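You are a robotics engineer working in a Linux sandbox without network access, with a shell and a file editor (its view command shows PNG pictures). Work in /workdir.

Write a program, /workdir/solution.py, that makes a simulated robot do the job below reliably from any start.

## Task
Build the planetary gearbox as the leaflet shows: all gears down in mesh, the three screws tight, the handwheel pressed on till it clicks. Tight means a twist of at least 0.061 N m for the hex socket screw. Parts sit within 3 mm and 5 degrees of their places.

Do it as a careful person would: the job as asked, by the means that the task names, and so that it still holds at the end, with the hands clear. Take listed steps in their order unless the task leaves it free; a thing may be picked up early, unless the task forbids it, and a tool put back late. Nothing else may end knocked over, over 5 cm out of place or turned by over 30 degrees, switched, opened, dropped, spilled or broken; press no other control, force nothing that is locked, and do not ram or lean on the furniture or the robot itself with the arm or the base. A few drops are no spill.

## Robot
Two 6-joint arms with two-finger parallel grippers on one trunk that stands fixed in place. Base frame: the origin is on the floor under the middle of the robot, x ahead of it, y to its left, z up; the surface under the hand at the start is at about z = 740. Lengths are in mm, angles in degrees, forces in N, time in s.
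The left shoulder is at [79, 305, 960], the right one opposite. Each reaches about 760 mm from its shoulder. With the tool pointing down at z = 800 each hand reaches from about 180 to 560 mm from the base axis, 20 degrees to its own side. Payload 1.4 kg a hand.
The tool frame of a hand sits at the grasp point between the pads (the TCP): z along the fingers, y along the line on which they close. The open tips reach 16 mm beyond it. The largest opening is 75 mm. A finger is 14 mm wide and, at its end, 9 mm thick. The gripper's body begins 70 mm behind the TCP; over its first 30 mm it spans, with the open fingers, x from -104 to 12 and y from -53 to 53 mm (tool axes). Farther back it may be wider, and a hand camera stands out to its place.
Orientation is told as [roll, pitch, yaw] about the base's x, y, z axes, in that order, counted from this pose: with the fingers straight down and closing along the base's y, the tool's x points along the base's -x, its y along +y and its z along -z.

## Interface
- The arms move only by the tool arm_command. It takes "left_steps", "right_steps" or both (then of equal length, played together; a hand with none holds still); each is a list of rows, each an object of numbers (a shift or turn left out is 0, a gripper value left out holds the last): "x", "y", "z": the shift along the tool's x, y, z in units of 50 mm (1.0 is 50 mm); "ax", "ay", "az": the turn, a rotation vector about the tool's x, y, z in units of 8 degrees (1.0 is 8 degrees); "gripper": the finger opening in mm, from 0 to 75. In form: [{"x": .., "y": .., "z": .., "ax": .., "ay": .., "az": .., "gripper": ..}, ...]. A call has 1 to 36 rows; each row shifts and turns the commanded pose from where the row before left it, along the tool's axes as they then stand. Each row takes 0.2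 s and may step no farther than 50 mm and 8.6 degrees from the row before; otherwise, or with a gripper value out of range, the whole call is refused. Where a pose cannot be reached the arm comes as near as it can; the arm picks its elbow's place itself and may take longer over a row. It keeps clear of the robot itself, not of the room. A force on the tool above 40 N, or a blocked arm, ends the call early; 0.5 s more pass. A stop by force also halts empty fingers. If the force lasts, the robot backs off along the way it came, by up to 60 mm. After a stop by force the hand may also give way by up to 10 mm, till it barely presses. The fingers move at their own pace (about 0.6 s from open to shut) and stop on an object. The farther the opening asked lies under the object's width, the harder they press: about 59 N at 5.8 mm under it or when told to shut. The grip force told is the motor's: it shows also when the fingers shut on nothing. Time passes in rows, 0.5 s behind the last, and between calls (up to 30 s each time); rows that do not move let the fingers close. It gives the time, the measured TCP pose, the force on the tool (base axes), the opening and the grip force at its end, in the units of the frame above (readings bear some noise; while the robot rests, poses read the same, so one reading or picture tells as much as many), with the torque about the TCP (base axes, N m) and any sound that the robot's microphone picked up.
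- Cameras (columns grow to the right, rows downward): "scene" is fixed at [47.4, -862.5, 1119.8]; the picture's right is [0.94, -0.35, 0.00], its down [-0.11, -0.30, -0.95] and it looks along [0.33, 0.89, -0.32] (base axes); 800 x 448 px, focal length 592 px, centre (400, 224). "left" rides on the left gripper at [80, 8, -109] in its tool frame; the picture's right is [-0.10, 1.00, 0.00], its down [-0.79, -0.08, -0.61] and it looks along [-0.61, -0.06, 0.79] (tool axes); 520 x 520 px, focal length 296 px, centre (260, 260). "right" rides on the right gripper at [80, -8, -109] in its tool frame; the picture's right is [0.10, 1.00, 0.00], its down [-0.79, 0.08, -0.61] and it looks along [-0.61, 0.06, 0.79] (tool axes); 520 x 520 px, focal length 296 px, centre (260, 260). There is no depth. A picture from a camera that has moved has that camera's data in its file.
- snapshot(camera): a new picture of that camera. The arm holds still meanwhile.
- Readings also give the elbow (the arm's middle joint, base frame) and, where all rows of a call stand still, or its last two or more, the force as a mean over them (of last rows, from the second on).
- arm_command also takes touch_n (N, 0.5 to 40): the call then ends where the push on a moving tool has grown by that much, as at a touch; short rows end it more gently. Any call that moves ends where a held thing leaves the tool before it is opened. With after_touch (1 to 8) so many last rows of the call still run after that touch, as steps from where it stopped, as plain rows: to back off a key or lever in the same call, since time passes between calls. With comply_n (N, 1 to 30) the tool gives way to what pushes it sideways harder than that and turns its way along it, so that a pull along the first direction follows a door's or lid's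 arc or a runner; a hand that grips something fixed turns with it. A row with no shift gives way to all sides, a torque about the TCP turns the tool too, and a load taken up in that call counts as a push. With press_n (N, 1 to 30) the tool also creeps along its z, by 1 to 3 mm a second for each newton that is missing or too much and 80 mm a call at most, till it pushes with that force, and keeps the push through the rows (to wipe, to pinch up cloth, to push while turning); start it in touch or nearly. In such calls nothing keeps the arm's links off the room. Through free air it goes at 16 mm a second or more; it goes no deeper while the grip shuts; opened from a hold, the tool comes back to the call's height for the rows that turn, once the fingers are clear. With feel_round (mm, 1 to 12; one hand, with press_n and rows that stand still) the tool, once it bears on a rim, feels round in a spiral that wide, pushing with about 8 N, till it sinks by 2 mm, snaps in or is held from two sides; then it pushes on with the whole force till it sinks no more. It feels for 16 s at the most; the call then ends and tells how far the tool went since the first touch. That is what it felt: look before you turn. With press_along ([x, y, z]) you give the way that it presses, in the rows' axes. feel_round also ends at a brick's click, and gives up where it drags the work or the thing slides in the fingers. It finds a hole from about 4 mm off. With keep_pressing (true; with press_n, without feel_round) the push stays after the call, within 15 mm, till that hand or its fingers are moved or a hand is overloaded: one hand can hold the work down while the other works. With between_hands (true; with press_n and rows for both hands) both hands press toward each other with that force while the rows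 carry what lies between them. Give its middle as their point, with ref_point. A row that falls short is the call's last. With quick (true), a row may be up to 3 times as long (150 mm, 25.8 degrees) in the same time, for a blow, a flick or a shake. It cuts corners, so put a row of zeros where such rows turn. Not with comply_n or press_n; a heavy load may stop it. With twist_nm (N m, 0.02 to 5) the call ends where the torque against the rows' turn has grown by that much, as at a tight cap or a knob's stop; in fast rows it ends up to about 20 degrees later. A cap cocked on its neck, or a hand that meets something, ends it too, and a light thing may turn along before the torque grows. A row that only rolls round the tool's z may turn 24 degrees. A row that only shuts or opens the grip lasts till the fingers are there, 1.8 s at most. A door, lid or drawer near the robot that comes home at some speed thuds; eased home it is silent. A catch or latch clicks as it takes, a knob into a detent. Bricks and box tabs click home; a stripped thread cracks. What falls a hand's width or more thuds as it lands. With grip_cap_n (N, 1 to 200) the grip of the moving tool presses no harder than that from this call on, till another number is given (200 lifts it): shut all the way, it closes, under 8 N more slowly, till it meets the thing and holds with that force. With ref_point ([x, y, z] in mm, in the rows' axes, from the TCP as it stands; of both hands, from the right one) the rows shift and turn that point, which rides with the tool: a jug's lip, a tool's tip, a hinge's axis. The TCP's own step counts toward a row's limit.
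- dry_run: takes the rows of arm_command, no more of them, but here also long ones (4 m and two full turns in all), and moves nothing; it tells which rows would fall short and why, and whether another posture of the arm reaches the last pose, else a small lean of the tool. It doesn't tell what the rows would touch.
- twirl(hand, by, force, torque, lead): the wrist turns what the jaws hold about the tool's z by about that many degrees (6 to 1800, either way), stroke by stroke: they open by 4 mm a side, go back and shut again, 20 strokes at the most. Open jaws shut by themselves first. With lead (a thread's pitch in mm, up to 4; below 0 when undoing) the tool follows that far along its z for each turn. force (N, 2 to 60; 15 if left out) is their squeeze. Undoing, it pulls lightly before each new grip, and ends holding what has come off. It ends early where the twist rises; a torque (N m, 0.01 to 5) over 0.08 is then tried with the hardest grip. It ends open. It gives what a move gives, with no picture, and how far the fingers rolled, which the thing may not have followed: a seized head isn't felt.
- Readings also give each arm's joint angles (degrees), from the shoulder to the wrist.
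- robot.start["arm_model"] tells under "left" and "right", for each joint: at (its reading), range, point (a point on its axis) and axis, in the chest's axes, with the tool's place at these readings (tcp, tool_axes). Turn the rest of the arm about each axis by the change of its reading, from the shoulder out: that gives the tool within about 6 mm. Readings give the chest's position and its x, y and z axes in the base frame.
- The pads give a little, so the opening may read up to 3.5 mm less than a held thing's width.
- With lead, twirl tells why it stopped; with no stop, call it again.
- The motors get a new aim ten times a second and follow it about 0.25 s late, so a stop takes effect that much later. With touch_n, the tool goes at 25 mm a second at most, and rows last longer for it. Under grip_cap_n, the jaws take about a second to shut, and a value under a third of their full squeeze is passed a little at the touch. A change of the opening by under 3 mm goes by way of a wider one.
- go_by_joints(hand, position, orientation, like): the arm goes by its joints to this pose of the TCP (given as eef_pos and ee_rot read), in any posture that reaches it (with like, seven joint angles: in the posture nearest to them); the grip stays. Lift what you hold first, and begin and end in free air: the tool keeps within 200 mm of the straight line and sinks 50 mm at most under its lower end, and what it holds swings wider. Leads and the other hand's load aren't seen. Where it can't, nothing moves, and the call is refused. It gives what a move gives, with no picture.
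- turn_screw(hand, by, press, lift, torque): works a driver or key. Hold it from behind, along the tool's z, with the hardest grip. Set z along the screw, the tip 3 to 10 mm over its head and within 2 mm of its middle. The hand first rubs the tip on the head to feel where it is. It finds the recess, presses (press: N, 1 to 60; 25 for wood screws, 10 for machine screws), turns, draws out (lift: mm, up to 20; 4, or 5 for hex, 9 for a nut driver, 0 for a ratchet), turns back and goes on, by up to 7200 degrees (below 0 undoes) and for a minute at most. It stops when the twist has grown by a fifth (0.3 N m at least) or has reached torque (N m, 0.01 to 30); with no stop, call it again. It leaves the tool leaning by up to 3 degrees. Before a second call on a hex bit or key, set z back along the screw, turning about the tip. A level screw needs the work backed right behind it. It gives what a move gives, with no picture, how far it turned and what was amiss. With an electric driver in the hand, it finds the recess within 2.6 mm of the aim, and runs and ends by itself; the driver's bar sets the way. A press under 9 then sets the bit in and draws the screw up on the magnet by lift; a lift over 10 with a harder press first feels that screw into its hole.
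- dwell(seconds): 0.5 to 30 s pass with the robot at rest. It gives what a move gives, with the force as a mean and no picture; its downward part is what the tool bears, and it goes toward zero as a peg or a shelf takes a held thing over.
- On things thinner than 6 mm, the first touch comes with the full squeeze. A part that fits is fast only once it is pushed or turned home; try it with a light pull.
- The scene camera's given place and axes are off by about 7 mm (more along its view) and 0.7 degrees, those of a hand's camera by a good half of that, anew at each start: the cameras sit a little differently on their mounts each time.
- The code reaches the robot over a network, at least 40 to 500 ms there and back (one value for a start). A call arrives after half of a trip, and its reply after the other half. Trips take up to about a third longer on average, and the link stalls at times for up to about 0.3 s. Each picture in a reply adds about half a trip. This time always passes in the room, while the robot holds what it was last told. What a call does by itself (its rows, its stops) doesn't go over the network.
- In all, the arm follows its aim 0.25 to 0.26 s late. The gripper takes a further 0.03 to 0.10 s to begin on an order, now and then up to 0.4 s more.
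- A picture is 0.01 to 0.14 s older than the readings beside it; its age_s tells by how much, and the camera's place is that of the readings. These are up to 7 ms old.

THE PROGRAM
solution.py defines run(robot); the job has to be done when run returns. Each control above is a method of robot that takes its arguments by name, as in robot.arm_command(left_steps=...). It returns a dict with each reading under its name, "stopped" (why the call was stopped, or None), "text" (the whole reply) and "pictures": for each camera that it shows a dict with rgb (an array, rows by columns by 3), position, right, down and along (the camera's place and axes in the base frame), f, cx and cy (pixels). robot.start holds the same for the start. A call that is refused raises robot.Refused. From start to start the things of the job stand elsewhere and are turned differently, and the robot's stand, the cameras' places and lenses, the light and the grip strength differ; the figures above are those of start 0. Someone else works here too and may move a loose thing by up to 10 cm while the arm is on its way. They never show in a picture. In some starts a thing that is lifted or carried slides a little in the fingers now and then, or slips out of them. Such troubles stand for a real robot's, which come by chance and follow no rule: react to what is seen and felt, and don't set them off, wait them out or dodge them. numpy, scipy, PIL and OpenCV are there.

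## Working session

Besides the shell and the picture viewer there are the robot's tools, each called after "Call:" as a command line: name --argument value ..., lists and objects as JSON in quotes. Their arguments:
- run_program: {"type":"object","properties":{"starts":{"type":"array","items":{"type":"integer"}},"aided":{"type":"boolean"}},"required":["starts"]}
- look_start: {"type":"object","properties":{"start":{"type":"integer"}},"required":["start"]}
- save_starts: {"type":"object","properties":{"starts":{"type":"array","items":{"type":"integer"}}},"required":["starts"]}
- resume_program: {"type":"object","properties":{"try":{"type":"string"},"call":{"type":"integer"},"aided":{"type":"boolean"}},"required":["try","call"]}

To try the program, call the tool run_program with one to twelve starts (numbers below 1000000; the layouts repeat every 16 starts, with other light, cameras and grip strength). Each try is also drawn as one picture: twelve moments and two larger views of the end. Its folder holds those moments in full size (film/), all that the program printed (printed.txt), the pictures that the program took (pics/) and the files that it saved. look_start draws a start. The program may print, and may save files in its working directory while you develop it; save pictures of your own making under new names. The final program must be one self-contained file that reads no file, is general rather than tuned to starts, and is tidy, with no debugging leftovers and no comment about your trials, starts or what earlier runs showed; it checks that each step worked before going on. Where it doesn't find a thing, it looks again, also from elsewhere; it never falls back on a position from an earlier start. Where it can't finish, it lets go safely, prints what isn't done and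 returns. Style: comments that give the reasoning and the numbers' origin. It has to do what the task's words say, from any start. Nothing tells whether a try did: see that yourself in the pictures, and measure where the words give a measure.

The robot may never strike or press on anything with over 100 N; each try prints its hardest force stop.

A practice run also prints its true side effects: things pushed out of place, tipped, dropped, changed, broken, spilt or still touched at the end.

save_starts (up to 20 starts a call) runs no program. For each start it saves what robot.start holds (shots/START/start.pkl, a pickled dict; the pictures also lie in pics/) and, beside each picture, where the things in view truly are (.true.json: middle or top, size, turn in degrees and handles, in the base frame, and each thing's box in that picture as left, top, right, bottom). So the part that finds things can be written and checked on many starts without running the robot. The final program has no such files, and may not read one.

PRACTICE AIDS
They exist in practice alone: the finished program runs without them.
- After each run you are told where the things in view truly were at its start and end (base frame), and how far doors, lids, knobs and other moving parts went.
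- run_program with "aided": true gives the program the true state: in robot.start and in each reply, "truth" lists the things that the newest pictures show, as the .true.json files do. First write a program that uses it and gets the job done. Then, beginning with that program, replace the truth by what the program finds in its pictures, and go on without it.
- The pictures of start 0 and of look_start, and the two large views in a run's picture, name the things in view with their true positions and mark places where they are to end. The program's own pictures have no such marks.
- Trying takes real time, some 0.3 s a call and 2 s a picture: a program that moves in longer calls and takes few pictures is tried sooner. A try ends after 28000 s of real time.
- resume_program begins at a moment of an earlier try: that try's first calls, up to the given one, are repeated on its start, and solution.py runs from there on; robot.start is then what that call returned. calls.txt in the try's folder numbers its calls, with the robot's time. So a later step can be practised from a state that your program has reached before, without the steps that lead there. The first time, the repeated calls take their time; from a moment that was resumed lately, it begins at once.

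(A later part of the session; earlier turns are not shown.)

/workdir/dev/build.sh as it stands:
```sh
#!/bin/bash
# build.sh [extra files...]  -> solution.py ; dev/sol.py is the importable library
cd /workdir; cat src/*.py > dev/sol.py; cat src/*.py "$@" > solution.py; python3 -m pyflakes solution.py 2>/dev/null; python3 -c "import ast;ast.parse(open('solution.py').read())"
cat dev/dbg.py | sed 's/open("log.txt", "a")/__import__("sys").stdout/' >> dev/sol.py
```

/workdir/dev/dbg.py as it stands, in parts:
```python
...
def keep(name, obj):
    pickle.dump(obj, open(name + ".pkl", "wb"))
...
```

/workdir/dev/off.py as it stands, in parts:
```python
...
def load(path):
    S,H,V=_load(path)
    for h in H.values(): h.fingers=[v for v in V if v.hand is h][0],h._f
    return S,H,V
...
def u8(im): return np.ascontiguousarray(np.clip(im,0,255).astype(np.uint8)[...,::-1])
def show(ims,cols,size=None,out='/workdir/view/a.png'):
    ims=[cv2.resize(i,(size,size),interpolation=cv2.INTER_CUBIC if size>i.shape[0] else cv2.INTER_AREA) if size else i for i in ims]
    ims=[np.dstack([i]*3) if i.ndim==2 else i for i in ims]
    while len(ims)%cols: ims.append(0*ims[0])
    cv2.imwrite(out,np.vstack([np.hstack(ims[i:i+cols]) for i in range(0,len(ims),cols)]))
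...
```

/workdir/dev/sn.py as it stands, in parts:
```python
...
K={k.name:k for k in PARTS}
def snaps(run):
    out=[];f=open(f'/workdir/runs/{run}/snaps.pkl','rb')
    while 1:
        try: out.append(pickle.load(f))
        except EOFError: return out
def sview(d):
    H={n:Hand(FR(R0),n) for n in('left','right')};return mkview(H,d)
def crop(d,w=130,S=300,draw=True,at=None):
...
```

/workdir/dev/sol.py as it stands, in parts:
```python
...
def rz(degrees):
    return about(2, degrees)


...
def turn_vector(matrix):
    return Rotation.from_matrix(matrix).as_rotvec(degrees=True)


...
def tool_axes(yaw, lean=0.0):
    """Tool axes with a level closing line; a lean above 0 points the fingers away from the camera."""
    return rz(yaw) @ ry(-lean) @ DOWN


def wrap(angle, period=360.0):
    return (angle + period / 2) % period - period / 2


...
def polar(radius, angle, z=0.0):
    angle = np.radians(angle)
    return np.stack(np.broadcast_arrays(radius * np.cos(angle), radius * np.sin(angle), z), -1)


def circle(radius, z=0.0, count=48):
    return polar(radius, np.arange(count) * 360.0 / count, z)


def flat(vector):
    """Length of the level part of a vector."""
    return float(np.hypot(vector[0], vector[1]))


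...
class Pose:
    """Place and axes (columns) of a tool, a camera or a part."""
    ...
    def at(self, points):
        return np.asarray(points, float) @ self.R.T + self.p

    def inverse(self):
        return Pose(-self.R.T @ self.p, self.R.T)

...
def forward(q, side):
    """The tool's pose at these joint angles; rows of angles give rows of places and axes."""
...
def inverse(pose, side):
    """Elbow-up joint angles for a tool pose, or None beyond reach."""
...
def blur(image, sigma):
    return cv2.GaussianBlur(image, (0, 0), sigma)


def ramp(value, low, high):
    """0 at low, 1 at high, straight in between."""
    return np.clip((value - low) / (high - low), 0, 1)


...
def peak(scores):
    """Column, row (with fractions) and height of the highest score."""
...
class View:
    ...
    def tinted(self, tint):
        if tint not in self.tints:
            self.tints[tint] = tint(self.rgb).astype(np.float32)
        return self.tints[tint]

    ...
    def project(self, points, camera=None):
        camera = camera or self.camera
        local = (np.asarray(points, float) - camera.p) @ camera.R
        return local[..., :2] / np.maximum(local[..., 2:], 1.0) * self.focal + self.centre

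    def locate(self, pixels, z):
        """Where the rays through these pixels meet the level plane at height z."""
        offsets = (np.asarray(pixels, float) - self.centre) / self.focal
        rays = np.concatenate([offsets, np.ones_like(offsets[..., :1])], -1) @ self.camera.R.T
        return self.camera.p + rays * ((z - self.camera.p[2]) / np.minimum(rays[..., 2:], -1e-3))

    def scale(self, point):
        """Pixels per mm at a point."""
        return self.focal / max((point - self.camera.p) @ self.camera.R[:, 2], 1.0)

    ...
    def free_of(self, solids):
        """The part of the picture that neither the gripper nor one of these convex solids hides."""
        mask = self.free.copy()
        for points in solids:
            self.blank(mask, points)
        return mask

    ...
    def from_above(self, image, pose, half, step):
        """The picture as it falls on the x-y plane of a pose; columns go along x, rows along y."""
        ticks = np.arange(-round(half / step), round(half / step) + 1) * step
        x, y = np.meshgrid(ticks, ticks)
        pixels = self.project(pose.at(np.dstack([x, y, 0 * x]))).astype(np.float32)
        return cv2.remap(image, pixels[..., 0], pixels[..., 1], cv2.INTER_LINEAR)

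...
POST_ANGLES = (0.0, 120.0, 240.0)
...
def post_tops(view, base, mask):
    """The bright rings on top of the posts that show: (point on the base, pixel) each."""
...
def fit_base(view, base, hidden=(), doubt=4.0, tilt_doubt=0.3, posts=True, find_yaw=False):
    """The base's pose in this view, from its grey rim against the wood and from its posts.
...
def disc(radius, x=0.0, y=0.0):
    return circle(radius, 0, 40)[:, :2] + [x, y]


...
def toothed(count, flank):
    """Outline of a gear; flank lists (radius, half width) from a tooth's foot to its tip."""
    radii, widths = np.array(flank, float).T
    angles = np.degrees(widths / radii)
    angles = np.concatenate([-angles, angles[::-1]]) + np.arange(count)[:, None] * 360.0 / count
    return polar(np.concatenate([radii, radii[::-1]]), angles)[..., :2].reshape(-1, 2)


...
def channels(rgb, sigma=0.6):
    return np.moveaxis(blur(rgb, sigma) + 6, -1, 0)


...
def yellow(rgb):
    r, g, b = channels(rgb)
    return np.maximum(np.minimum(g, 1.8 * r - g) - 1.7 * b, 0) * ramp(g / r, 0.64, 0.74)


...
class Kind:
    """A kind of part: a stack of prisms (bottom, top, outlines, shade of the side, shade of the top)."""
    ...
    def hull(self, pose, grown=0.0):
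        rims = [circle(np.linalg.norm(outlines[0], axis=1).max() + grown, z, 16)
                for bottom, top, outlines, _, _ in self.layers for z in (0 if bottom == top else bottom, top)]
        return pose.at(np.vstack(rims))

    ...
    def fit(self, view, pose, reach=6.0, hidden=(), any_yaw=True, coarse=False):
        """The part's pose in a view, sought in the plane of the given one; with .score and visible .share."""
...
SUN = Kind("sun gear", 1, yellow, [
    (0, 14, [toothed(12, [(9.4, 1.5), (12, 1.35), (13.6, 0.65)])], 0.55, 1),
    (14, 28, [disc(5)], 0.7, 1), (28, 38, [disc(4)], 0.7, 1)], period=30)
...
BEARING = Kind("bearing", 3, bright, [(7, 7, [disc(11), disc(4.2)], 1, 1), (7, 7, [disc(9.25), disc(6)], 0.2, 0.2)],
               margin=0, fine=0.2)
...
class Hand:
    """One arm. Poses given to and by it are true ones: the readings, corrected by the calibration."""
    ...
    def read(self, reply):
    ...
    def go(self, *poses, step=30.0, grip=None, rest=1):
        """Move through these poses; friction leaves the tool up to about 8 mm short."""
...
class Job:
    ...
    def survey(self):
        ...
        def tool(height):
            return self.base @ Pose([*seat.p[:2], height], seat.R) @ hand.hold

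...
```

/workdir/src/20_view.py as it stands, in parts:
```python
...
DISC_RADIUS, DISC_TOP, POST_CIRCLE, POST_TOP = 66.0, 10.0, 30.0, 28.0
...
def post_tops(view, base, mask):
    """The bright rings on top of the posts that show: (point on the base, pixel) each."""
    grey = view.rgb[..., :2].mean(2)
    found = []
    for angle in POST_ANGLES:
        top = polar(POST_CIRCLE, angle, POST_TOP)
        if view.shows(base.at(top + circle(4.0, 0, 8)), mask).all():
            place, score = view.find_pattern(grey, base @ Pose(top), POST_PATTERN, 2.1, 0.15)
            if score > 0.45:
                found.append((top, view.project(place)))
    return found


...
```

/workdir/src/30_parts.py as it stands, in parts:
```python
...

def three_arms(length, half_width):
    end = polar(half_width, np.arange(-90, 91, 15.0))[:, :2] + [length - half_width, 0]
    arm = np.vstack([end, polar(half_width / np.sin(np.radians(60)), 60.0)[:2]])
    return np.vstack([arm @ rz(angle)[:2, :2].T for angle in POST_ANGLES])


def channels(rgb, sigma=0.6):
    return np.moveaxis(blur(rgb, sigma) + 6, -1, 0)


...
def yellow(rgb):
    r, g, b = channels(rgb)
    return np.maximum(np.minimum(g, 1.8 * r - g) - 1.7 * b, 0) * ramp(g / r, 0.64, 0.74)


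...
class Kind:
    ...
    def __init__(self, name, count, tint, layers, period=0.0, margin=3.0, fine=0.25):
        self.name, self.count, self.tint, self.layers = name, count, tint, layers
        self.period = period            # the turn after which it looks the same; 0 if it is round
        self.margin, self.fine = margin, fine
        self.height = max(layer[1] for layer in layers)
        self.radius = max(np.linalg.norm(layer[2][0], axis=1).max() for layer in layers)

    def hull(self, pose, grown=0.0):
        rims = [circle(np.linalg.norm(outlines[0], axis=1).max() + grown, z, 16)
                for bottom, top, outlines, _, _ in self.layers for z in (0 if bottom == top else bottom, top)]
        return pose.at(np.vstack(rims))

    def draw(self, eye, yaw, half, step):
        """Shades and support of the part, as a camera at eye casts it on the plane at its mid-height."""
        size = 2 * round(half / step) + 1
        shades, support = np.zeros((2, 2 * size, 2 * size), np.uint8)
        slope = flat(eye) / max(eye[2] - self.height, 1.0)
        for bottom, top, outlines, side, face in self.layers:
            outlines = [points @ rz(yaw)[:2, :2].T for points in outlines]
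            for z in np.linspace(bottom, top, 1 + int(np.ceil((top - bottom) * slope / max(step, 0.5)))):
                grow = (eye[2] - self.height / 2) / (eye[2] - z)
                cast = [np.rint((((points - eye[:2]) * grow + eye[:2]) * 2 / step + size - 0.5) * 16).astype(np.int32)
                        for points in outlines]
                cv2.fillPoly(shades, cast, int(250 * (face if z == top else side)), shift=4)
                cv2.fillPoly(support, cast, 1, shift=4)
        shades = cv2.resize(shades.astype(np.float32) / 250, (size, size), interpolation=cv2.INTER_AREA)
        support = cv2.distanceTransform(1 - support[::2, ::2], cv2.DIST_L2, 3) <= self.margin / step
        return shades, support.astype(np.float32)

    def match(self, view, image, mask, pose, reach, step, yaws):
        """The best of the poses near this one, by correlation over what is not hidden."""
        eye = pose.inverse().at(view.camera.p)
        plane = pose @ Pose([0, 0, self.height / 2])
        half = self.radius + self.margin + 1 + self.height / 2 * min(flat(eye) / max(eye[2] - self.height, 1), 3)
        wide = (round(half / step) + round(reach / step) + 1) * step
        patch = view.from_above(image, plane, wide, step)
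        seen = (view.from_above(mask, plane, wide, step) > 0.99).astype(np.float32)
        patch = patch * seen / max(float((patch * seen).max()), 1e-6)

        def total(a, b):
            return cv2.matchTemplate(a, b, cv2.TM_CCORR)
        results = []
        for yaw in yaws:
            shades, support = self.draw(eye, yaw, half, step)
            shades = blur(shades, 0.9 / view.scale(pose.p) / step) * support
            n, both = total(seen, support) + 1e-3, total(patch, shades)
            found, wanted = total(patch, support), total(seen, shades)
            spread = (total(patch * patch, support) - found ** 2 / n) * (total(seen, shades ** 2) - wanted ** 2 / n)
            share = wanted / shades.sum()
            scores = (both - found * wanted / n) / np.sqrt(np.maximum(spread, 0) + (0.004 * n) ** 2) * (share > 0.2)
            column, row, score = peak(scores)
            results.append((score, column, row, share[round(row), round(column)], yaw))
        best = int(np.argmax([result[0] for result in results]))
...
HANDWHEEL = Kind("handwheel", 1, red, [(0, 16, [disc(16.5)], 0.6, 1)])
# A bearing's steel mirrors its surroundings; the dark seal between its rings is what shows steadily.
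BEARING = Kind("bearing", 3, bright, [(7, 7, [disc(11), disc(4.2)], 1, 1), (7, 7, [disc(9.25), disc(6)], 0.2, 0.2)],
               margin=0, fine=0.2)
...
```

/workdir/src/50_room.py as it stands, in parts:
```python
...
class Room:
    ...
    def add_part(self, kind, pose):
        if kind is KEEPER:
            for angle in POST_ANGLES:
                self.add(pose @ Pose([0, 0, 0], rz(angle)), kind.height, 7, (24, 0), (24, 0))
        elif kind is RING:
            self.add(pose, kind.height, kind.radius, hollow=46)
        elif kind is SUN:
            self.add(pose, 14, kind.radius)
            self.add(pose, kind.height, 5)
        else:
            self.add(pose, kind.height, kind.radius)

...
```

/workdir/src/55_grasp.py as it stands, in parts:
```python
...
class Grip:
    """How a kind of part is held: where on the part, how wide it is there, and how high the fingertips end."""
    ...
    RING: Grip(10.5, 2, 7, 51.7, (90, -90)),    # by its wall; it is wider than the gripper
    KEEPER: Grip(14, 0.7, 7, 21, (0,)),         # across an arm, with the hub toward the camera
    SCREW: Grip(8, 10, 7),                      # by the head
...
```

View /workdir/view/a.png

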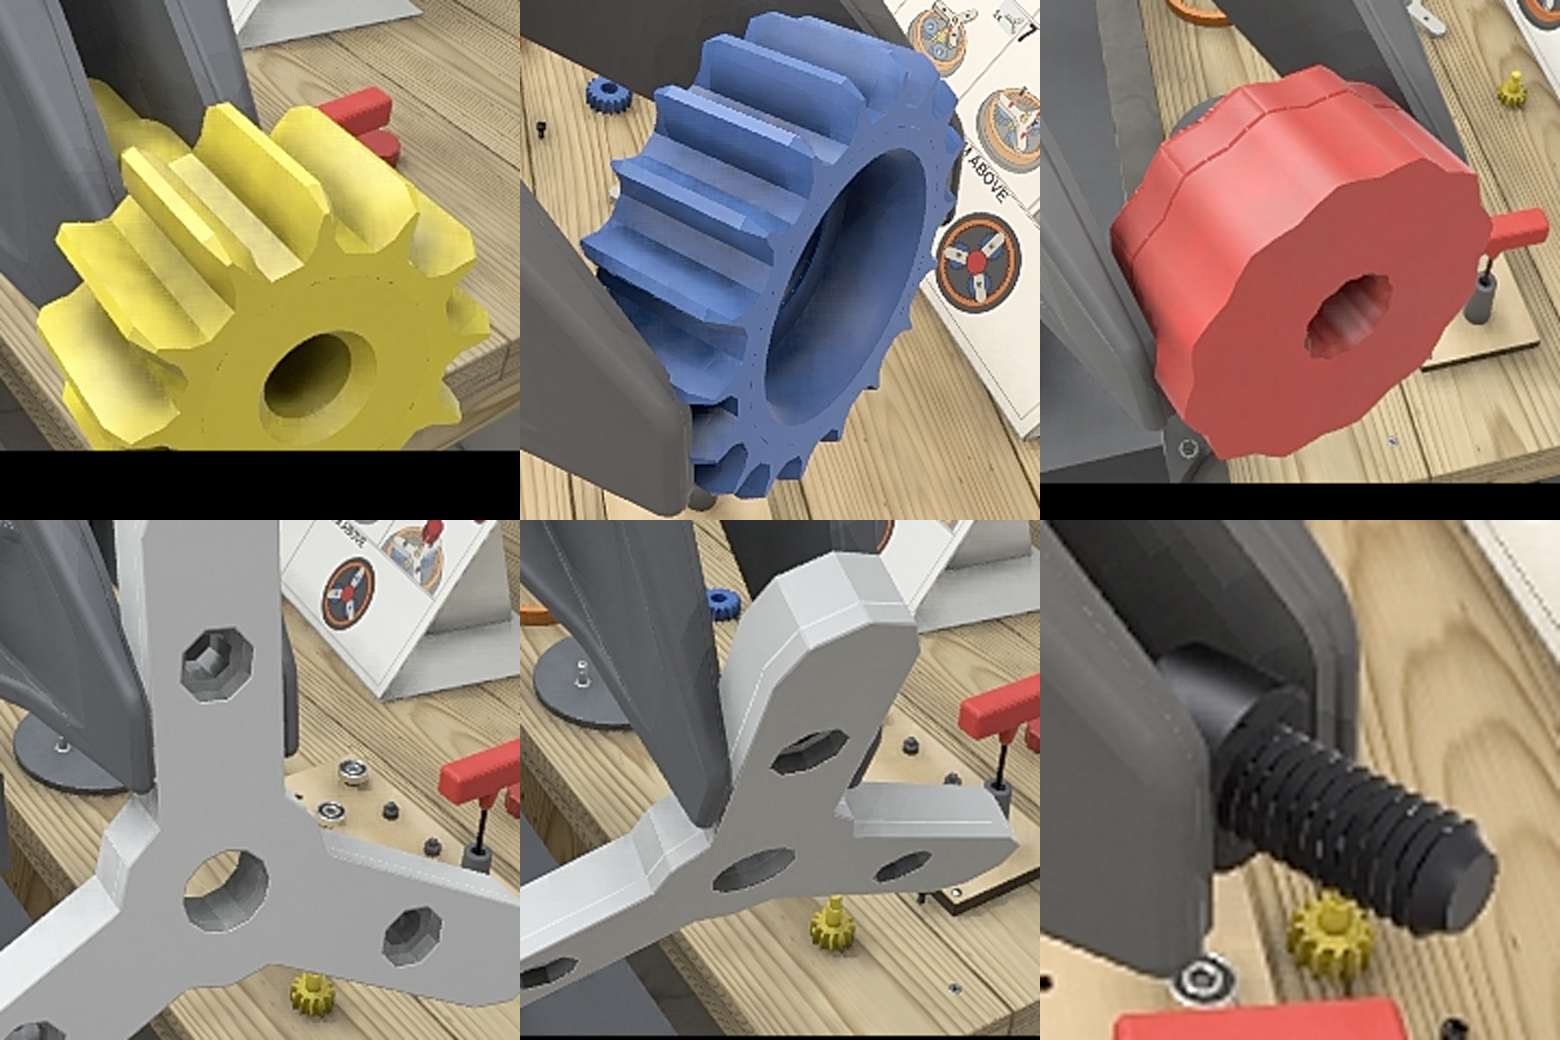

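```bash
cd /workdir
cd dev; cat > t15.py <<'E'
from sn import *
import sol
D=snaps('018_start32');S=pickle.load(open('/workdir/runs/018_start32/stock200.pkl','rb'));base=Pose(*S['state']['base'])
V={}
for i in (8,20,25,26,27,32,44,37,38):
    d=D[i];v=sview(d);hid=[K[d['kind']].hull(Pose(*d['pose']),1)] if d['tag']=='held' else []
    V[i]=(v,fit_base(v,base,hid,4),hid)
def gear(count,flank,end,holes=(),side=.55,taper=2.5):
    mid=(np.array(flank)+end)/2
    return [(0,taper/2,[toothed(count,end),*holes],side,side),(taper/2,taper,[toothed(count,mid),*holes],side,side),(taper,14-taper,[toothed(count,flank),*holes],side,(1+side)/2),
      (14-taper,14-taper/2,[toothed(count,mid),*holes],(1+side)/2,(1+side)/2),(14-taper/2,14,[toothed(count,end),*holes],(1+side)/2,1)]
def ysat(rgb):
    r,g,b=channels(rgb);return np.clip(yellow(rgb)/(g*0.5),0,1)
def test(kind,tag):
    o=[];sc=[]
    for i,(v,b,hid) in V.items():
        p=kind.fit(v,b@Pose([0,0,10.7]),4,hid);l=b.inverse()@p;e=b.inverse().at(v.camera.p)
        o.append([*l.p[:2],*(e[:2]/(e[2]-20))]);sc.append(p.score)
    o=np.array(o);A=np.column_stack([np.tile([1,0],len(o)),np.tile([0,1],len(o)),o[:,2:].ravel()]);x=np.linalg.lstsq(A,o[:,:2].ravel(),rcond=None)[0]
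    print(tag,x,'res',np.std(A@x-o[:,:2].ravel()).round(2),np.mean(sc).round(3))
fl=[(9.4,1.5),(12,1.35),(13.6,.65)];en=[(9.4,1.0),(11.3,.35),(12.7,.2)]
test(SUN,'old')
for tint,side in((yellow,.55),(yellow,.4),(ysat,.8),(ysat,1)):
  for sh in (26,28):
    test(Kind('s',1,tint,gear(12,fl,en,side=side)+[(14,sh,[disc(5)],side,1),(sh,38,[disc(4)],side,1)],period=30),f'{tint.__name__} {side} {sh}')
ims=[]
for i in (8,20,25,32,44):
    v,b,h=V[i];c=v.project(b.at([0,0,25])).astype(int)
    for im in (u8(v.rgb),u8(np.dstack([yellow(v.rgb)*3]*3)),u8(np.dstack([ysat(v.rgb)*255]*3))): ims.append(im[c[1]-40:c[1]+40,c[0]-40:c[0]+40][::-1,::-1])
show([ims[3*i+k] for k in range(3) for i in range(5)],5,280)
E
python3 t15.py
```

```text
old [-0.57 -0.29  1.12] res 2.38 0.727
yellow 0.55 26 [-0.45 -0.44  0.38] res 2.3 0.726
yellow 0.55 28 [-0.44 -0.51  0.62] res 2.31 0.726
yellow 0.4 26 [-0.5  -0.51  0.85] res 2.33 0.719
yellow 0.4 28 [-0.49 -0.53  1.08] res 2.36 0.719
ysat 0.8 26 [-0.41 -0.64 -0.15] res 2.21 0.719
ysat 0.8 28 [-0.37 -0.62 -0.03] res 2.25 0.719
ysat 1 26 [-0.31 -0.65 -1.06] res 2.12 0.725
ysat 1 28 [-0.28 -0.74 -0.94] res 2.12 0.723
```

View /workdir/view/a.png

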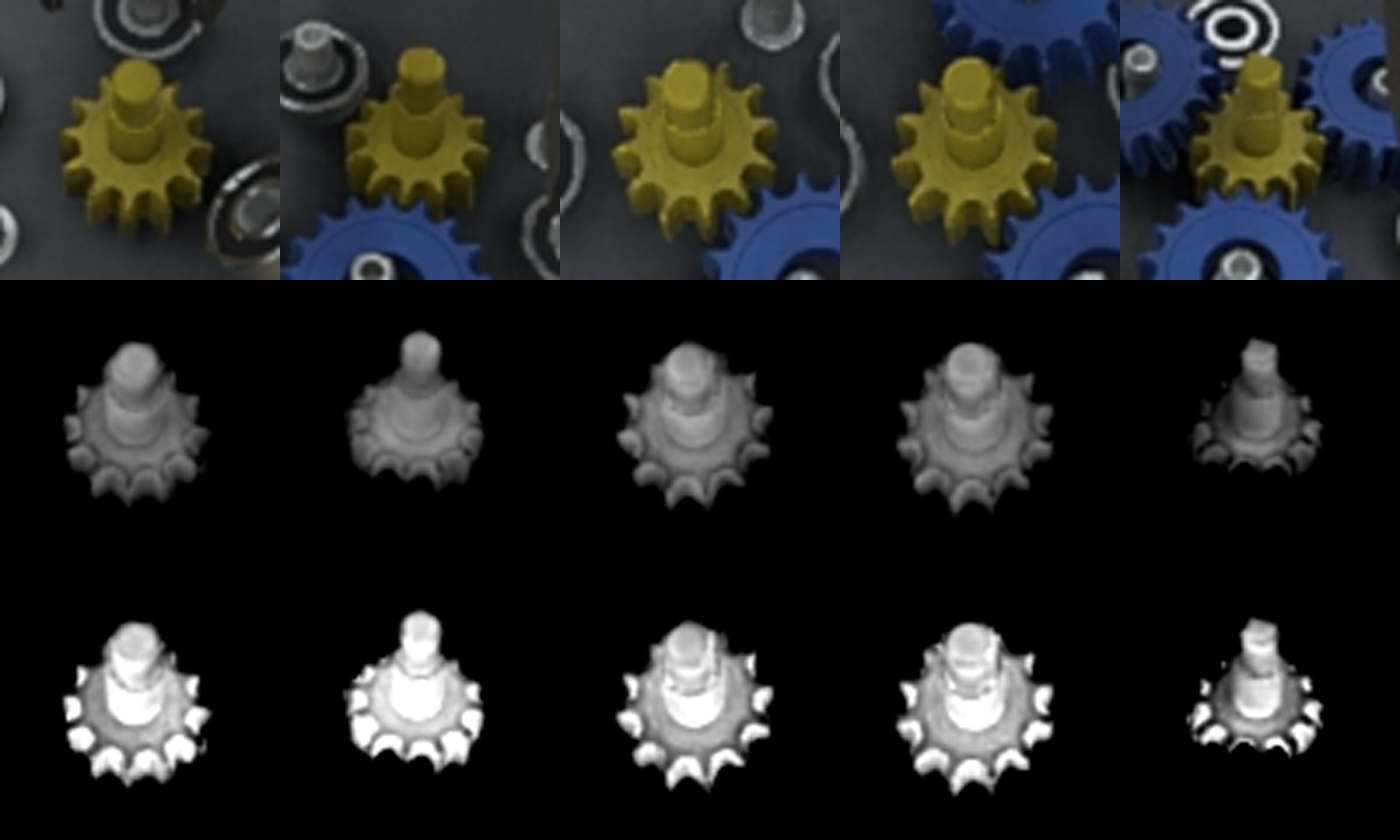

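```bash
cd /workdir; python3 - <<'E'
s=open('src/30_parts.py').read()
a=s.index('    def draw(self'); b=s.index('# A bearing\'s steel')
s=s[:a]+'''    def draw(self, eye, yaw, half, step):
        """The part's tops, its sides and its surroundings, as a camera at eye casts them on the plane at mid-height."""
        size = 2 * round(half / step) + 1
        canvas = np.zeros((2 * size, 2 * size, 3), np.uint8)
        slope = flat(eye) / max(eye[2] - self.height, 1.0)
        for bottom, top, outlines, side, face in self.layers:
            outlines = [points @ rz(yaw)[:2, :2].T for points in outlines]
            for z in np.linspace(bottom, top, 1 + int(np.ceil((top - bottom) * slope / max(step, 0.5)))):
                grow = (eye[2] - self.height / 2) / (eye[2] - z)
                cast = [np.rint((((points - eye[:2]) * grow + eye[:2]) * 2 / step + size - 0.5) * 16).astype(np.int32)
                        for points in outlines]
                cv2.fillPoly(canvas, cast, (int(250 * face), 0, 1) if z == top else (0, int(250 * side), 1), shift=4)
        shades = cv2.resize(canvas[..., :2].astype(np.float32) / 250, (size, size), interpolation=cv2.INTER_AREA)
        support = cv2.distanceTransform(1 - canvas[::2, ::2, 2], cv2.DIST_L2, 3) <= self.margin / step
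        return shades, support.astype(np.float32)

    def match(self, view, image, mask, pose, reach, step, yaws, gain=1.0):
        """The best of the poses near this one, by correlation over what is not hidden.

        How bright the sides are against the tops depends on the light: gain is the factor on the
        sides' shade, and the result tells in .gain which one would have fitted best.
        """
        eye = pose.inverse().at(view.camera.p)
        plane = pose @ Pose([0, 0, self.height / 2])
        half = self.radius + self.margin + 1 + self.height / 2 * min(flat(eye) / max(eye[2] - self.height, 1), 3)
        wide = (round(half / step) + round(reach / step) + 1) * step
        patch = view.from_above(image, plane, wide, step)
        seen = (view.from_above(mask, plane, wide, step) > 0.99).astype(np.float32)
        patch = patch * seen / max(float((patch * seen).max()), 1e-6)

        def total(a, b):
            return cv2.matchTemplate(a, b, cv2.TM_CCORR)
        results = []
        for yaw in yaws:
            faces, support = self.draw(eye, yaw, half, step)
            faces = blur(faces, 0.9 / view.scale(pose.p) / step)
            shades = (faces[..., 0] + gain * faces[..., 1]) * support
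            n, both = total(seen, support) + 1e-3, total(patch, shades)
            found, wanted = total(patch, support), total(seen, shades)
            spread = (total(patch * patch, support) - found ** 2 / n) * (total(seen, shades ** 2) - wanted ** 2 / n)
            share = wanted / shades.sum()
            scores = (both - found * wanted / n) / np.sqrt(np.maximum(spread, 0) + (0.004 * n) ** 2) * (share > 0.2)
            column, row, score = peak(scores)
            results.append((score, column, row, share[round(row), round(column)], yaw, faces, support))
        best = int(np.argmax([result[0] for result in results]))
        score, column, row, share, yaw, faces, support = results[best]
        if 0 < best < len(yaws) - 1:
            a, c = results[best - 1][0], results[best + 1][0]
            yaw += (yaws[1] - yaws[0]) * 0.5 * (a - c) / min(a - 2 * score + c, -1e-9)
        window = np.s_[round(row):round(row) + len(support), round(column):round(column) + len(support)]
        used = seen[window] * support > 0
        tops, sides, _ = np.linalg.lstsq(np.column_stack([faces[used], support[used]]), patch[window][used], rcond=None)[0]
        middle = (len(scores) - 1) / 2
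        pose = pose @ Pose([(column - middle) * step, (row - middle) * step, 0], rz(yaw))
        pose.score, pose.share, pose.gain = score, float(share), float(np.clip(sides / max(tops, 1e-3), 0.3, 2.2))
        return pose

    def fit(self, view, pose, reach=6.0, hidden=(), any_yaw=True, coarse=False):
        """The part's pose in a view, sought in the plane of the given one; with .score and visible .share."""
        image, mask = view.tinted(self.tint), view.free_of(hidden).astype(np.float32)
        step = max(0.8 / view.scale(pose.p), self.radius / 60, reach / 60)
        count = int(np.ceil(np.radians(self.period) * self.radius / max(2 * step, 1.2))) if any_yaw else 0
        count = min(count, 20)
        yaws = np.arange(count) * self.period / count if count > 1 else [0.0]
        pose = self.match(view, image, mask, pose, reach, step, yaws)
        if coarse:
            return pose
        notch = self.period / count if count > 1 else min(self.period / 6, 3.0)
        for spread in (notch, 0, notch / 2):
            pose = self.match(view, image, mask, pose, max(2 * step, 1.0), self.fine,
                              [-spread, 0, spread] if spread else [0.0], pose.gain)
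        return pose


def gear(count, flank, end, height, side, more=()):
    """The layers of a gear. Its teeth taper over 2.5 mm at both faces, from this flank to that at the end."""
    between = (np.array(flank) + end) / 2
    levels = (0, 1.2, 2.5, height - 2.5, height - 1.2, height)
    return [(bottom, top, [*more, toothed(count, shape)], side, 1)
            for bottom, top, shape in zip(levels, levels[1:], (end, between, flank, between, end))]


PLANET = Kind("planet", 3, blue, gear(18, [(15.4, 1.7), (18, 1.35), (19.6, 0.7)], [(15.4, 1.3), (17.4, 0.6), (18.9, 0.3)],
                                      14, 0.6, [disc(7)]), period=20)
SUN = Kind("sun gear", 1, yellow, gear(12, [(9.4, 1.5), (12, 1.35), (13.6, 0.65)], [(9.4, 1.2), (11.4, 0.6), (12.9, 0.3)], 14, 0.9)
           + [(14, 26, [disc(4.8)], 0.9, 1), (26, 38, [disc(4)], 0.9, 1)], period=30)
RING = Kind("ring gear", 1, orange, gear(48, [(46.4, 2.3), (48, 1.75), (50.5, 0.85)], [(47.1, 2.7), (48.6, 2.4), (50.5, 1.2)],
                                         15, 0.5, [disc(57)]), period=7.5, fine=0.4)
KEEPER = Kind("keeper", 1, white, [
    (0, 8, [three_arms(55, 7), disc(5.5)] + [disc(2.75, *polar(30, a)[:2]) for a in POST_ANGLES], 0.5, 1)],
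    period=120, fine=0.3)
HANDWHEEL = Kind("handwheel", 1, red, [(0, 13, [disc(16.5)], 0.7, 1), (13, 16, [disc(15.5)], 0.7, 1)])
'''+s[b:]
s=s.replace("        self.radius = max(np.linalg.norm(layer[2][0], axis=1).max() for layer in layers)","        self.radius = max(np.linalg.norm(np.vstack(layer[2]), axis=1).max() for layer in layers)")
s=s.replace("circle(np.linalg.norm(outlines[0], axis=1).max() + grown, z, 16)","circle(np.linalg.norm(np.vstack(outlines), axis=1).max() + grown, z, 16)")
open('src/30_parts.py','w').write(s)
E
dev/build.sh; cd dev; cat > t15.py <<'E'
from sn import *
D=snaps('018_start32');S=pickle.load(open('/workdir/runs/018_start32/stock200.pkl','rb'));base=Pose(*S['state']['base'])
V={}
for i in (8,20,25,26,27,32,44):
    d=D[i];v=sview(d);hid=[K[d['kind']].hull(Pose(*d['pose']),1)] if d['tag']=='held' else []
    V[i]=(v,fit_base(v,base,hid,4),hid)
def y2(rgb):
    r,g,b=channels(rgb);return np.maximum(np.minimum(g,1.8*r-g)-1.2*b,0)*ramp(g/r,.64,.74)*ramp(b/g,.62,.48)
def test(kind,tag):
    o=[];sc=[];g=[]
    for i,(v,b,hid) in V.items():
        p=kind.fit(v,b@Pose([0,0,10.7]),4,hid);l=b.inverse()@p;e=b.inverse().at(v.camera.p)
        o.append([*l.p[:2],*(e[:2]/(e[2]-20))]);sc.append(p.score);g.append(p.gain)
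    o=np.array(o);A=np.column_stack([np.tile([1,0],len(o)),np.tile([0,1],len(o)),o[:,2:].ravel()]);x=np.linalg.lstsq(A,o[:,:2].ravel(),rcond=None)[0]
    print(tag,x,'res',np.std(A@x-o[:,:2].ravel()).round(2),np.mean(sc).round(3),np.round(g,1));print(o[:,:2].T)
t=time.time();test(SUN,'new');print(time.time()-t)
SUN.tint=y2;test(SUN,'y2')
E
python3 t15.py
```

```text
new [ 0.2  -0.37  1.43] res 0.77 0.826 [0.7 0.7 0.8 0.7 1.2 0.8 0.8]
[[-1.14 -0.49  0.37  0.16  0.33  0.27  1.48]
 [ 0.01  0.68  0.35  0.5  -2.22  0.7   0.27]]
2.400153398513794
y2 [ 0.23 -0.28  1.06] res 0.55 0.882 [0.7 0.6 0.7 0.7 1.  0.7 0.6]
[[-0.79 -0.33  0.38  0.19  0.37  0.29  1.22]
 [ 0.06  0.47  0.15  0.23 -1.55  0.51  0.29]]
```

```bash
cd /workdir/dev; cat > t16.py <<'E'
from sn import *
def reg(o,tag):
    o=np.array(o);A=np.column_stack([np.tile([1,0],len(o)),np.tile([0,1],len(o)),o[:,2:].ravel()]);x=np.linalg.lstsq(A,o[:,:2].ravel(),rcond=None)[0]
    print(tag,len(o),x,'res',np.std(A@x-o[:,:2].ravel()).round(2))
for run in ('019_start38','019_start42','019_start46','009_start32'):
    S,H,V=load(f'/workdir/runs/{run}/survey.pkl');base=Pose(*S['state']['base']);o=[];rr=[]
    for v in V:
        if flat(v.camera.p-base.p)>200 or v.camera.p[2]>1030: continue
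        b=fit_base(v,base,(),4,posts=False)
        if b is None or b.rim_points<70: continue
        b2=fit_base(v,b,(),2)
        b=b@Pose([0,0,0],rz(wrap(b2.yaw-b.yaw)))
        e=b.inverse().at(v.camera.p)
        for top_,pix in post_tops(v,b,v.free):
            P=b.inverse().at(v.locate(pix,b.at(top_)[2]));o.append([*(P-top_)[:2],*((e-top_)[:2]/(e[2]-28))]);rr.append(flat(P))
    reg(o,run);print(np.mean(rr))
D=snaps('018_start32');S=pickle.load(open('/workdir/runs/018_start32/stock200.pkl','rb'));base=Pose(*S['state']['base']);o=[]
for i in (8,14,15,16,17,20,25,26,27,32):
    d=D[i];v=sview(d);hid=[K[d['kind']].hull(Pose(*d['pose']),1)] if d['tag']=='held' else []
    b=fit_base(v,base,hid,4);top_=np.array([30,0,10.7]);p=BEARING.fit(v,b@Pose(top_),3,hid);e=b.inverse().at(v.camera.p)
    print(i,(b.inverse()@p).p-top_,(e-top_)[:2]/(e[2]-18),p.score,p.share)
E
python3 t16.py
```

```text
019_start38 38 [ 0.02 -0.06  0.46] res 0.15
30.028271815059867
019_start42 39 [ 0.09 -0.21  0.75] res 0.28
29.971582608534415
019_start46 35 [ 0.05 -0.07  0.93] res 0.29
30.08360139463925
009_start32 38 [0.06 0.01 0.47] res 0.24
29.984108003281605
8 [-0.02  0.05  0.  ] [-0.58 -0.02] 0.6933484077453613 0.8773792386054993
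14 [-0.28  0.56  0.  ] [-0.72  0.6 ] 0.6893182396888733 0.8159665465354919
15 [-0.21  0.74 -0.  ] [-0.81  0.64] 0.713161289691925 0.6551671028137207
16 [-0.04  0.1   0.  ] [-0.8   0.66] 0.7140573859214783 0.5490143299102783
17 [-0.08  0.38  0.  ] [-0.73  0.63] 0.6900212168693542 0.7783279418945312
20 [-0.14  0.4   0.  ] [-0.58  0.45] 0.6547410488128662 1.0
25 [ 0.38 -0.03  0.  ] [-0.2   0.32] 0.8231422305107117 1.0
26 [0.36 0.02 0.  ] [-0.25  0.41] 0.7609965801239014 1.0
27 [0.3  0.11 0.  ] [-0.26  0.46] 0.7376060485839844 1.0000001192092896
32 [ 0.41 -0.02  0.  ] [-0.18  0.34] 0.7916653156280518 1.0
```

```bash
cd /workdir; python3 - <<'E'
s=open('src/30_parts.py').read()
s=s.replace("return np.maximum(np.minimum(g, 1.8 * r - g) - 1.7 * b, 0) * ramp(g / r, 0.64, 0.74)","return np.maximum(np.minimum(g, 1.8 * r - g) - 1.2 * b, 0) * ramp(g / r, 0.64, 0.74) * ramp(b / g, 0.6, 0.46)")
s=s.replace("[(7, 7, [disc(11), disc(4.2)], 1, 1), (7, 7, [disc(9.25), disc(6)], 0.2, 0.2)]","[(7, 7, [disc(11), disc(4.2)], 1, 1), (6.6, 6.6, [disc(9.25), disc(6)], 0.2, 0.2)]")
open('src/30_parts.py','w').write(s)
s=open('src/20_view.py').read()
s=s.replace("top = polar(POST_CIRCLE, angle, POST_TOP)\n","top = polar(POST_CIRCLE, angle, POST_TOP - 0.6)         # the light catches their bevels\n")
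open('src/20_view.py','w').write(s)
E
dev/build.sh; cd dev; cat > t17.py <<'E'
from sn import *
ims=[]
def one(run,i,z=None,base=None,w=90):
    d=snaps(run)[i];v=sview(d);k=K[d['kind']];p0=Pose(*d['pose']);p=k.fit(v,p0,3,any_yaw=False)
    s=''
    if base is not None:
        b=fit_base(v,base,[k.hull(p0,1)],4);p=k.fit(v,Pose(v.locate(v.project(p0.p),b.p[2]+z),p0.R),3,any_yaw=False);s=(b.inverse()@p).p
    print(run,i,k.name,v.tool.R.T@(p.p-p0.p),round(p.score,2),round(p.gain,2),s)
    d['pose']=(p.p,p.R);ims.append(crop(d,w,300));c=v.project(p.at([0,0,k.height/2]));S=300
    M=np.array([[-S/w,0,S/2+c[0]*S/w],[0,-S/w,S/2+c[1]*S/w]]);t=v.tinted(k.tint)*(.5+.5*v.free);t=cv2.warpAffine(t,M,(S,S));ims.append(u8(np.dstack([t/t.max()*255]*3)))
S=pickle.load(open('/workdir/runs/018_start32/stock200.pkl','rb'));base=Pose(*S['state']['base'])
one('018_start32',7,10.7,base);one('018_start32',2);one('018_start32',11,w=120);one('018_start32',14,w=120)
one('019_start42',2,w=260);one('019_start42',3,w=260);one('019_start38',2,w=120);one('019_start38',3,w=120);one('019_start46',6,w=50);one('019_start46',7,w=50);one('019_start40',0,w=240);one('019_start38',7)
show(ims,6,250)
E
python3 t17.py
```

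```text
018_start32 7 sun gear [-1.94  0.09 -0.53] 0.83 1.11 [ 0.23  0.07 10.69]
018_start32 2 sun gear [-1.36  0.1   0.  ] 0.91 1.02 
018_start32 11 planet [ 0.07 -0.01  0.  ] 0.91 0.42 
018_start32 14 planet [-0.01  0.02  0.  ] 0.87 0.63 
019_start42 2 keeper [-0.46  0.03  0.  ] 0.74 1.66 
019_start42 3 keeper [-0.42  0.02  0.  ] 0.66 1.66 
019_start38 2 handwheel [-0.18  0.09 -0.  ] 0.92 0.34 
019_start38 3 handwheel [-0.32  0.17 -0.  ] 0.8 0.65 
019_start46 6 screw [ 0.45 -0.07  0.  ] 0.84 0.56 
019_start46 7 screw [ 0.26  0.01 -0.  ] 0.94 0.77 
019_start40 0 ring gear [-0.21  0.01 -0.  ] 0.89 0.9 
019_start38 7 bearing [-0.24  0.02  0.  ] 0.76 0.3 
```

View /workdir/view/a.png

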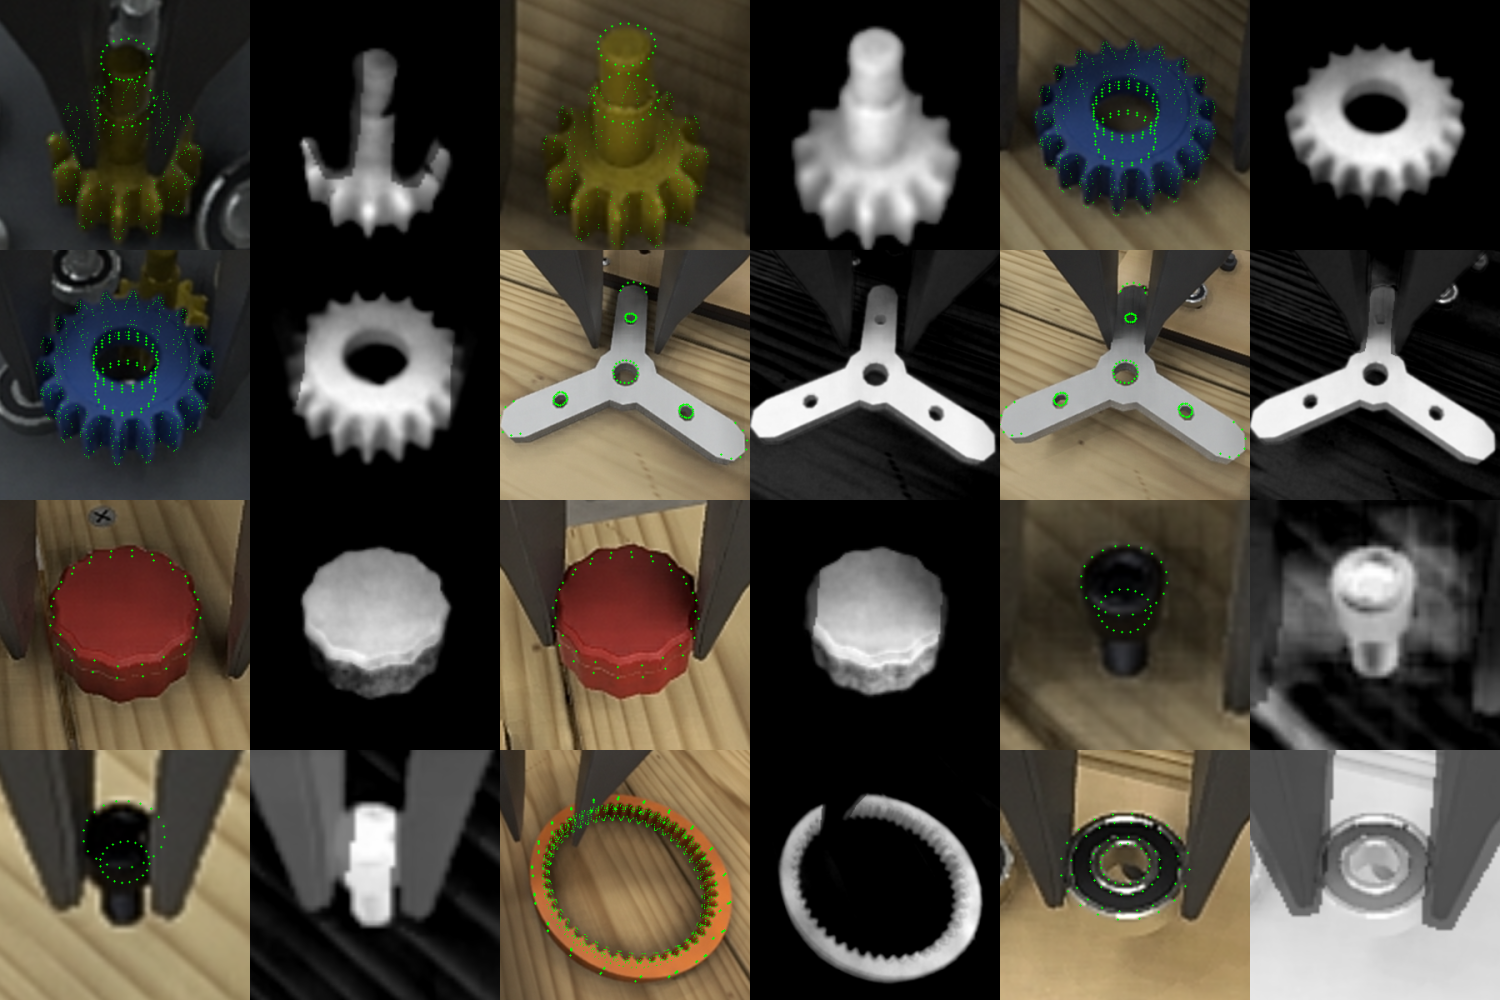

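```bash
cd /workdir/dev; cat > t18.py <<'E'
from sn import *
ims=[]
for run,i,z in(('019_start42',1,8),('019_start40',0,15)):
    d=snaps(run)[i];v=sview(d);k=K[d['kind']];p=k.fit(v,Pose(*d['pose']),3,any_yaw=False)
    st=.16;im=u8(v.from_above(v.rgb,p@Pose([0,0,z]),62,st));c=round(62/st)
    for r in (10,20,30,40,50,60): cv2.circle(im,(c,c),round(r/st),(255,0,0),1)
    L=[l for l in k.layers if l[1]==z][0]
    for o in L[2]:
        for x,y in o: cv2.circle(im,(round(c+x/st),round(c+y/st)),1,(0,255,0),-1)
    ims.append(im)
show(ims,2)
E
python3 t18.py
```

```text
(no output)
```

View /workdir/view/a.png

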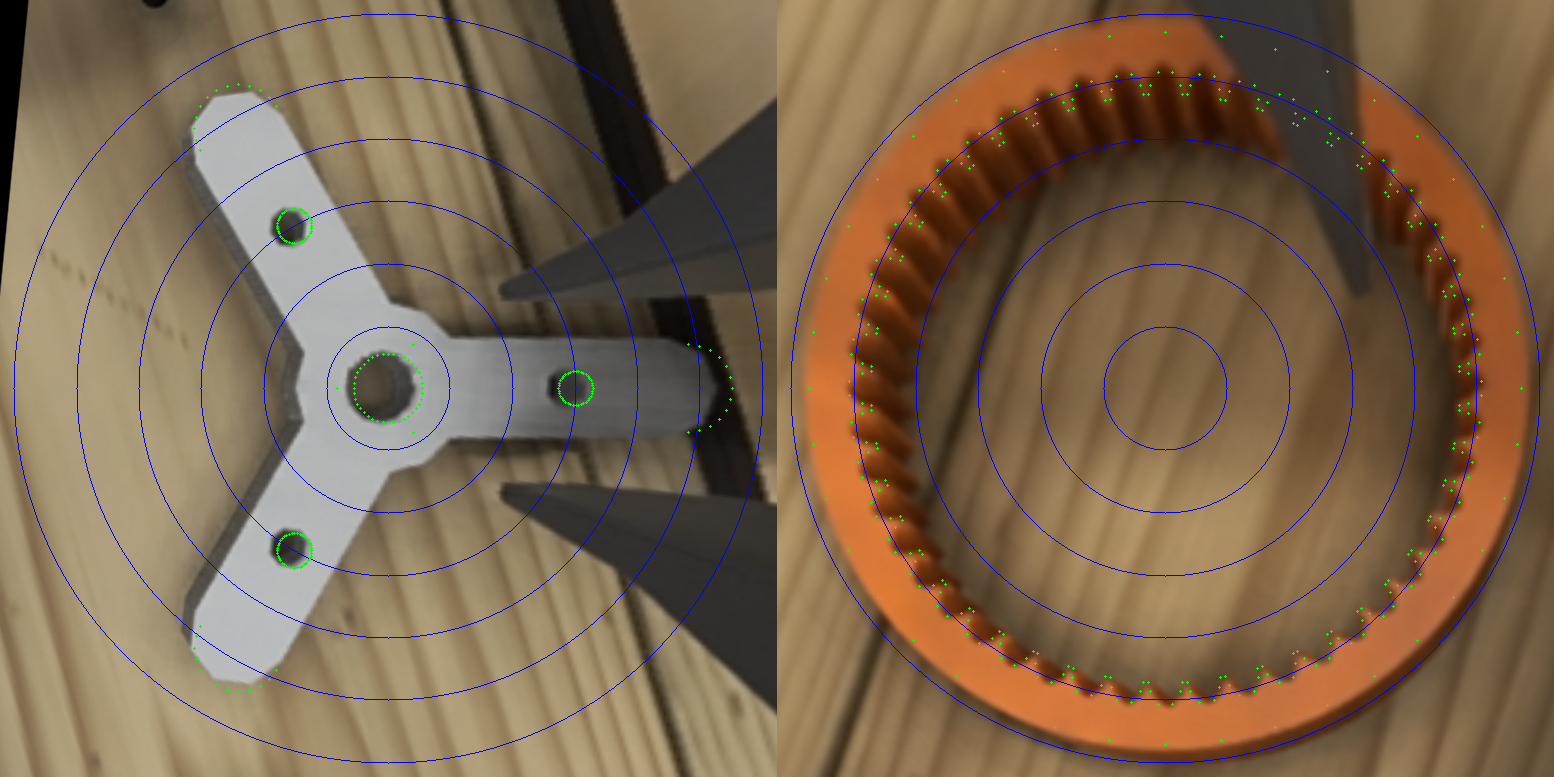

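```bash
cd /workdir; python3 - <<'E'
s=open('src/30_parts.py').read()
a=s.index('def three_arms'); b=s.index('def channels')
s=s[:a]+'''def three_arms(length, half_width, hub):
    end = polar(half_width, np.arange(-90, 91, 45.0))[:, :2] + [length - half_width, 0]
    root = np.degrees(np.arcsin(half_width / hub))
    arm = np.vstack([end, polar(hub, np.linspace(root, 120 - root, 3))[:, :2]])
    return np.vstack([arm @ rz(angle)[:2, :2].T for angle in POST_ANGLES])


'''+s[b:]
s=s.replace("[three_arms(55, 7), disc(5.5)]","[three_arms(54, 8, 13.5), disc(5.4)]")
s=s.replace('''                                      14, 0.6, [disc(7)]), period=20)''','''                                      14, 0.5, [disc(7)]), period=20)''')
open('src/30_parts.py','w').write(s)
s=open('src/50_room.py').read()
s=s.replace("kind.height, 7, (24, 0), (24, 0))","kind.height, 8, (23, 0), (23, 0))")
open('src/50_room.py','w').write(s)
s=open('src/55_grasp.py').read()
s=s.replace("KEEPER: Grip(14, 0.7, 7, 21, (0,)),","KEEPER: Grip(16, 0.7, 6, 22, (0,)),")
open('src/55_grasp.py','w').write(s)
E
dev/build.sh; cd dev; python3 t17.py | grep keeper; cd ..
cat > dev/r3.py <<'E'
def run(robot):
    h, l = Hand(robot, "right"), Hand(robot, "left")
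    l.go(Pose([270, 380, 950], tool_axes(0))); h.go(Pose([300, -250, 900], tool_axes(0)))
    A = forward(h.aim, 1); out = []
    for y in (-100, -330):
      for z in (755, 800):
        for yaw in (0, 45, 90, 135, -60, -100):
            def row(a, b):
                return dict(zip(("x", "y", "z", "ax", "ay", "az"), map(float, [*a.R.T @ (b.p - a.p) / 50, *turn_vector(a.R.T @ b.R) / 8])))
            P = [A] + [Pose([x, y, z], tool_axes(yaw)) for x in range(330, 130, -10)]
            r = robot.dry_run(right_steps=[row(a, b) for a, b in zip(P, P[1:])])
            out.append((y, z, yaw, r["text"]))
    keep("dry", out); print(out[3][3][:900])
E
dev/build.sh dev/dbg.py dev/r3.py
```

```text
019_start42 2 keeper [ 0.63 -0.06 -0.  ] 0.86 0.64 
019_start42 3 keeper [ 0.6  -0.11 -0.  ] 0.81 0.73 
```

Call:
run_program --starts '[32]'

```text
start 32: the program ran to its end; ended at 11 s after 26 calls; force stops 0; side effects: none; picture: runs/020_start32/film.png
truly, at the start (base frame, mm): gearbox base middle [278.0, -87.0, 754.0], turned -42.0 degrees; ball bearing middle [435.0, -194.0, 761.0], turned -90.0 degrees; planet gear middle [556.0, 236.0, 747.0], turned 148.0 degrees; ball bearing middle [412.0, -239.0, 755.0], turned -126.0 degrees; planet gear middle [356.0, 292.0, 747.0], turned -170.0 degrees; ball bearing middle [410.0, -290.0, 755.0], turned -114.0 degrees; planet gear middle [422.0, -78.0, 747.0], turned 123.0 degrees; sun gear middle [510.0, -401.0, 759.0], turned 83.0 degrees; ring gear middle [319.0, 171.0, 747.0], turned -108.0 degrees; three-armed keeper middle [482.0, 54.0, 744.0], turned -51.0 degrees; hex socket screw middle [454.0, -136.0, 747.0], turned 66.0 degrees; hex socket screw middle [467.0, 129.0, 747.0], turned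 -154.0 degrees; hex socket screw middle [326.0, -407.0, 747.0], turned 27.0 degrees; handwheel middle [310.0, -266.0, 748.0], turned 153.0 degrees; tee handle hex key middle [420.0, -341.0, 813.0], turned 0.0 degrees; planetary gearbox leaflet middle [667.0, -130.0, 873.0], turned -88.0 degrees
truly, at the end (base frame, mm): gearbox base middle [278.0, -87.0, 754.0], turned -42.0 degrees; ball bearing middle [435.0, -194.0, 761.0], turned -90.0 degrees; planet gear middle [556.0, 236.0, 747.0], turned 148.0 degrees; ball bearing middle [412.0, -239.0, 755.0], turned -126.0 degrees; planet gear middle [356.0, 292.0, 747.0], turned -170.0 degrees; ball bearing middle [410.0, -290.0, 755.0], turned -114.0 degrees; planet gear middle [422.0, -78.0, 747.0], turned 123.0 degrees; sun gear middle [510.0, -401.0, 759.0], turned 83.0 degrees; ring gear middle [319.0, 171.0, 747.0], turned -108.0 degrees; three-armed keeper middle [482.0, 54.0, 744.0], turned -51.0 degrees; hex socket screw middle [467.0, 129.0, 747.0], turned -154.0 degrees; hex socket screw middle [326.0, -407.0, 747.0], turned 27.0 degrees; handwheel middle [310.0, -266.0, 748.0], turned 153.0 degrees; tee handle hex key middle [420.0, -341.0, 813.0], turned 0.0 degrees; model plinth middle [371.0, 462.0, 749.0], turned -90.0 degrees; shoulder rib middle [287.0, 709.0, 776.0], turned -90.0 degrees
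right hand would fall short: row 7, 8, 9, 10, 11, 12, 13, 14, 15, 16, 17, 18, 19, 20 (row 7: the arm would meet the robot's body; short by 6.0 mm and 0.0 degrees; no clear posture reaches the last pose from here)
```

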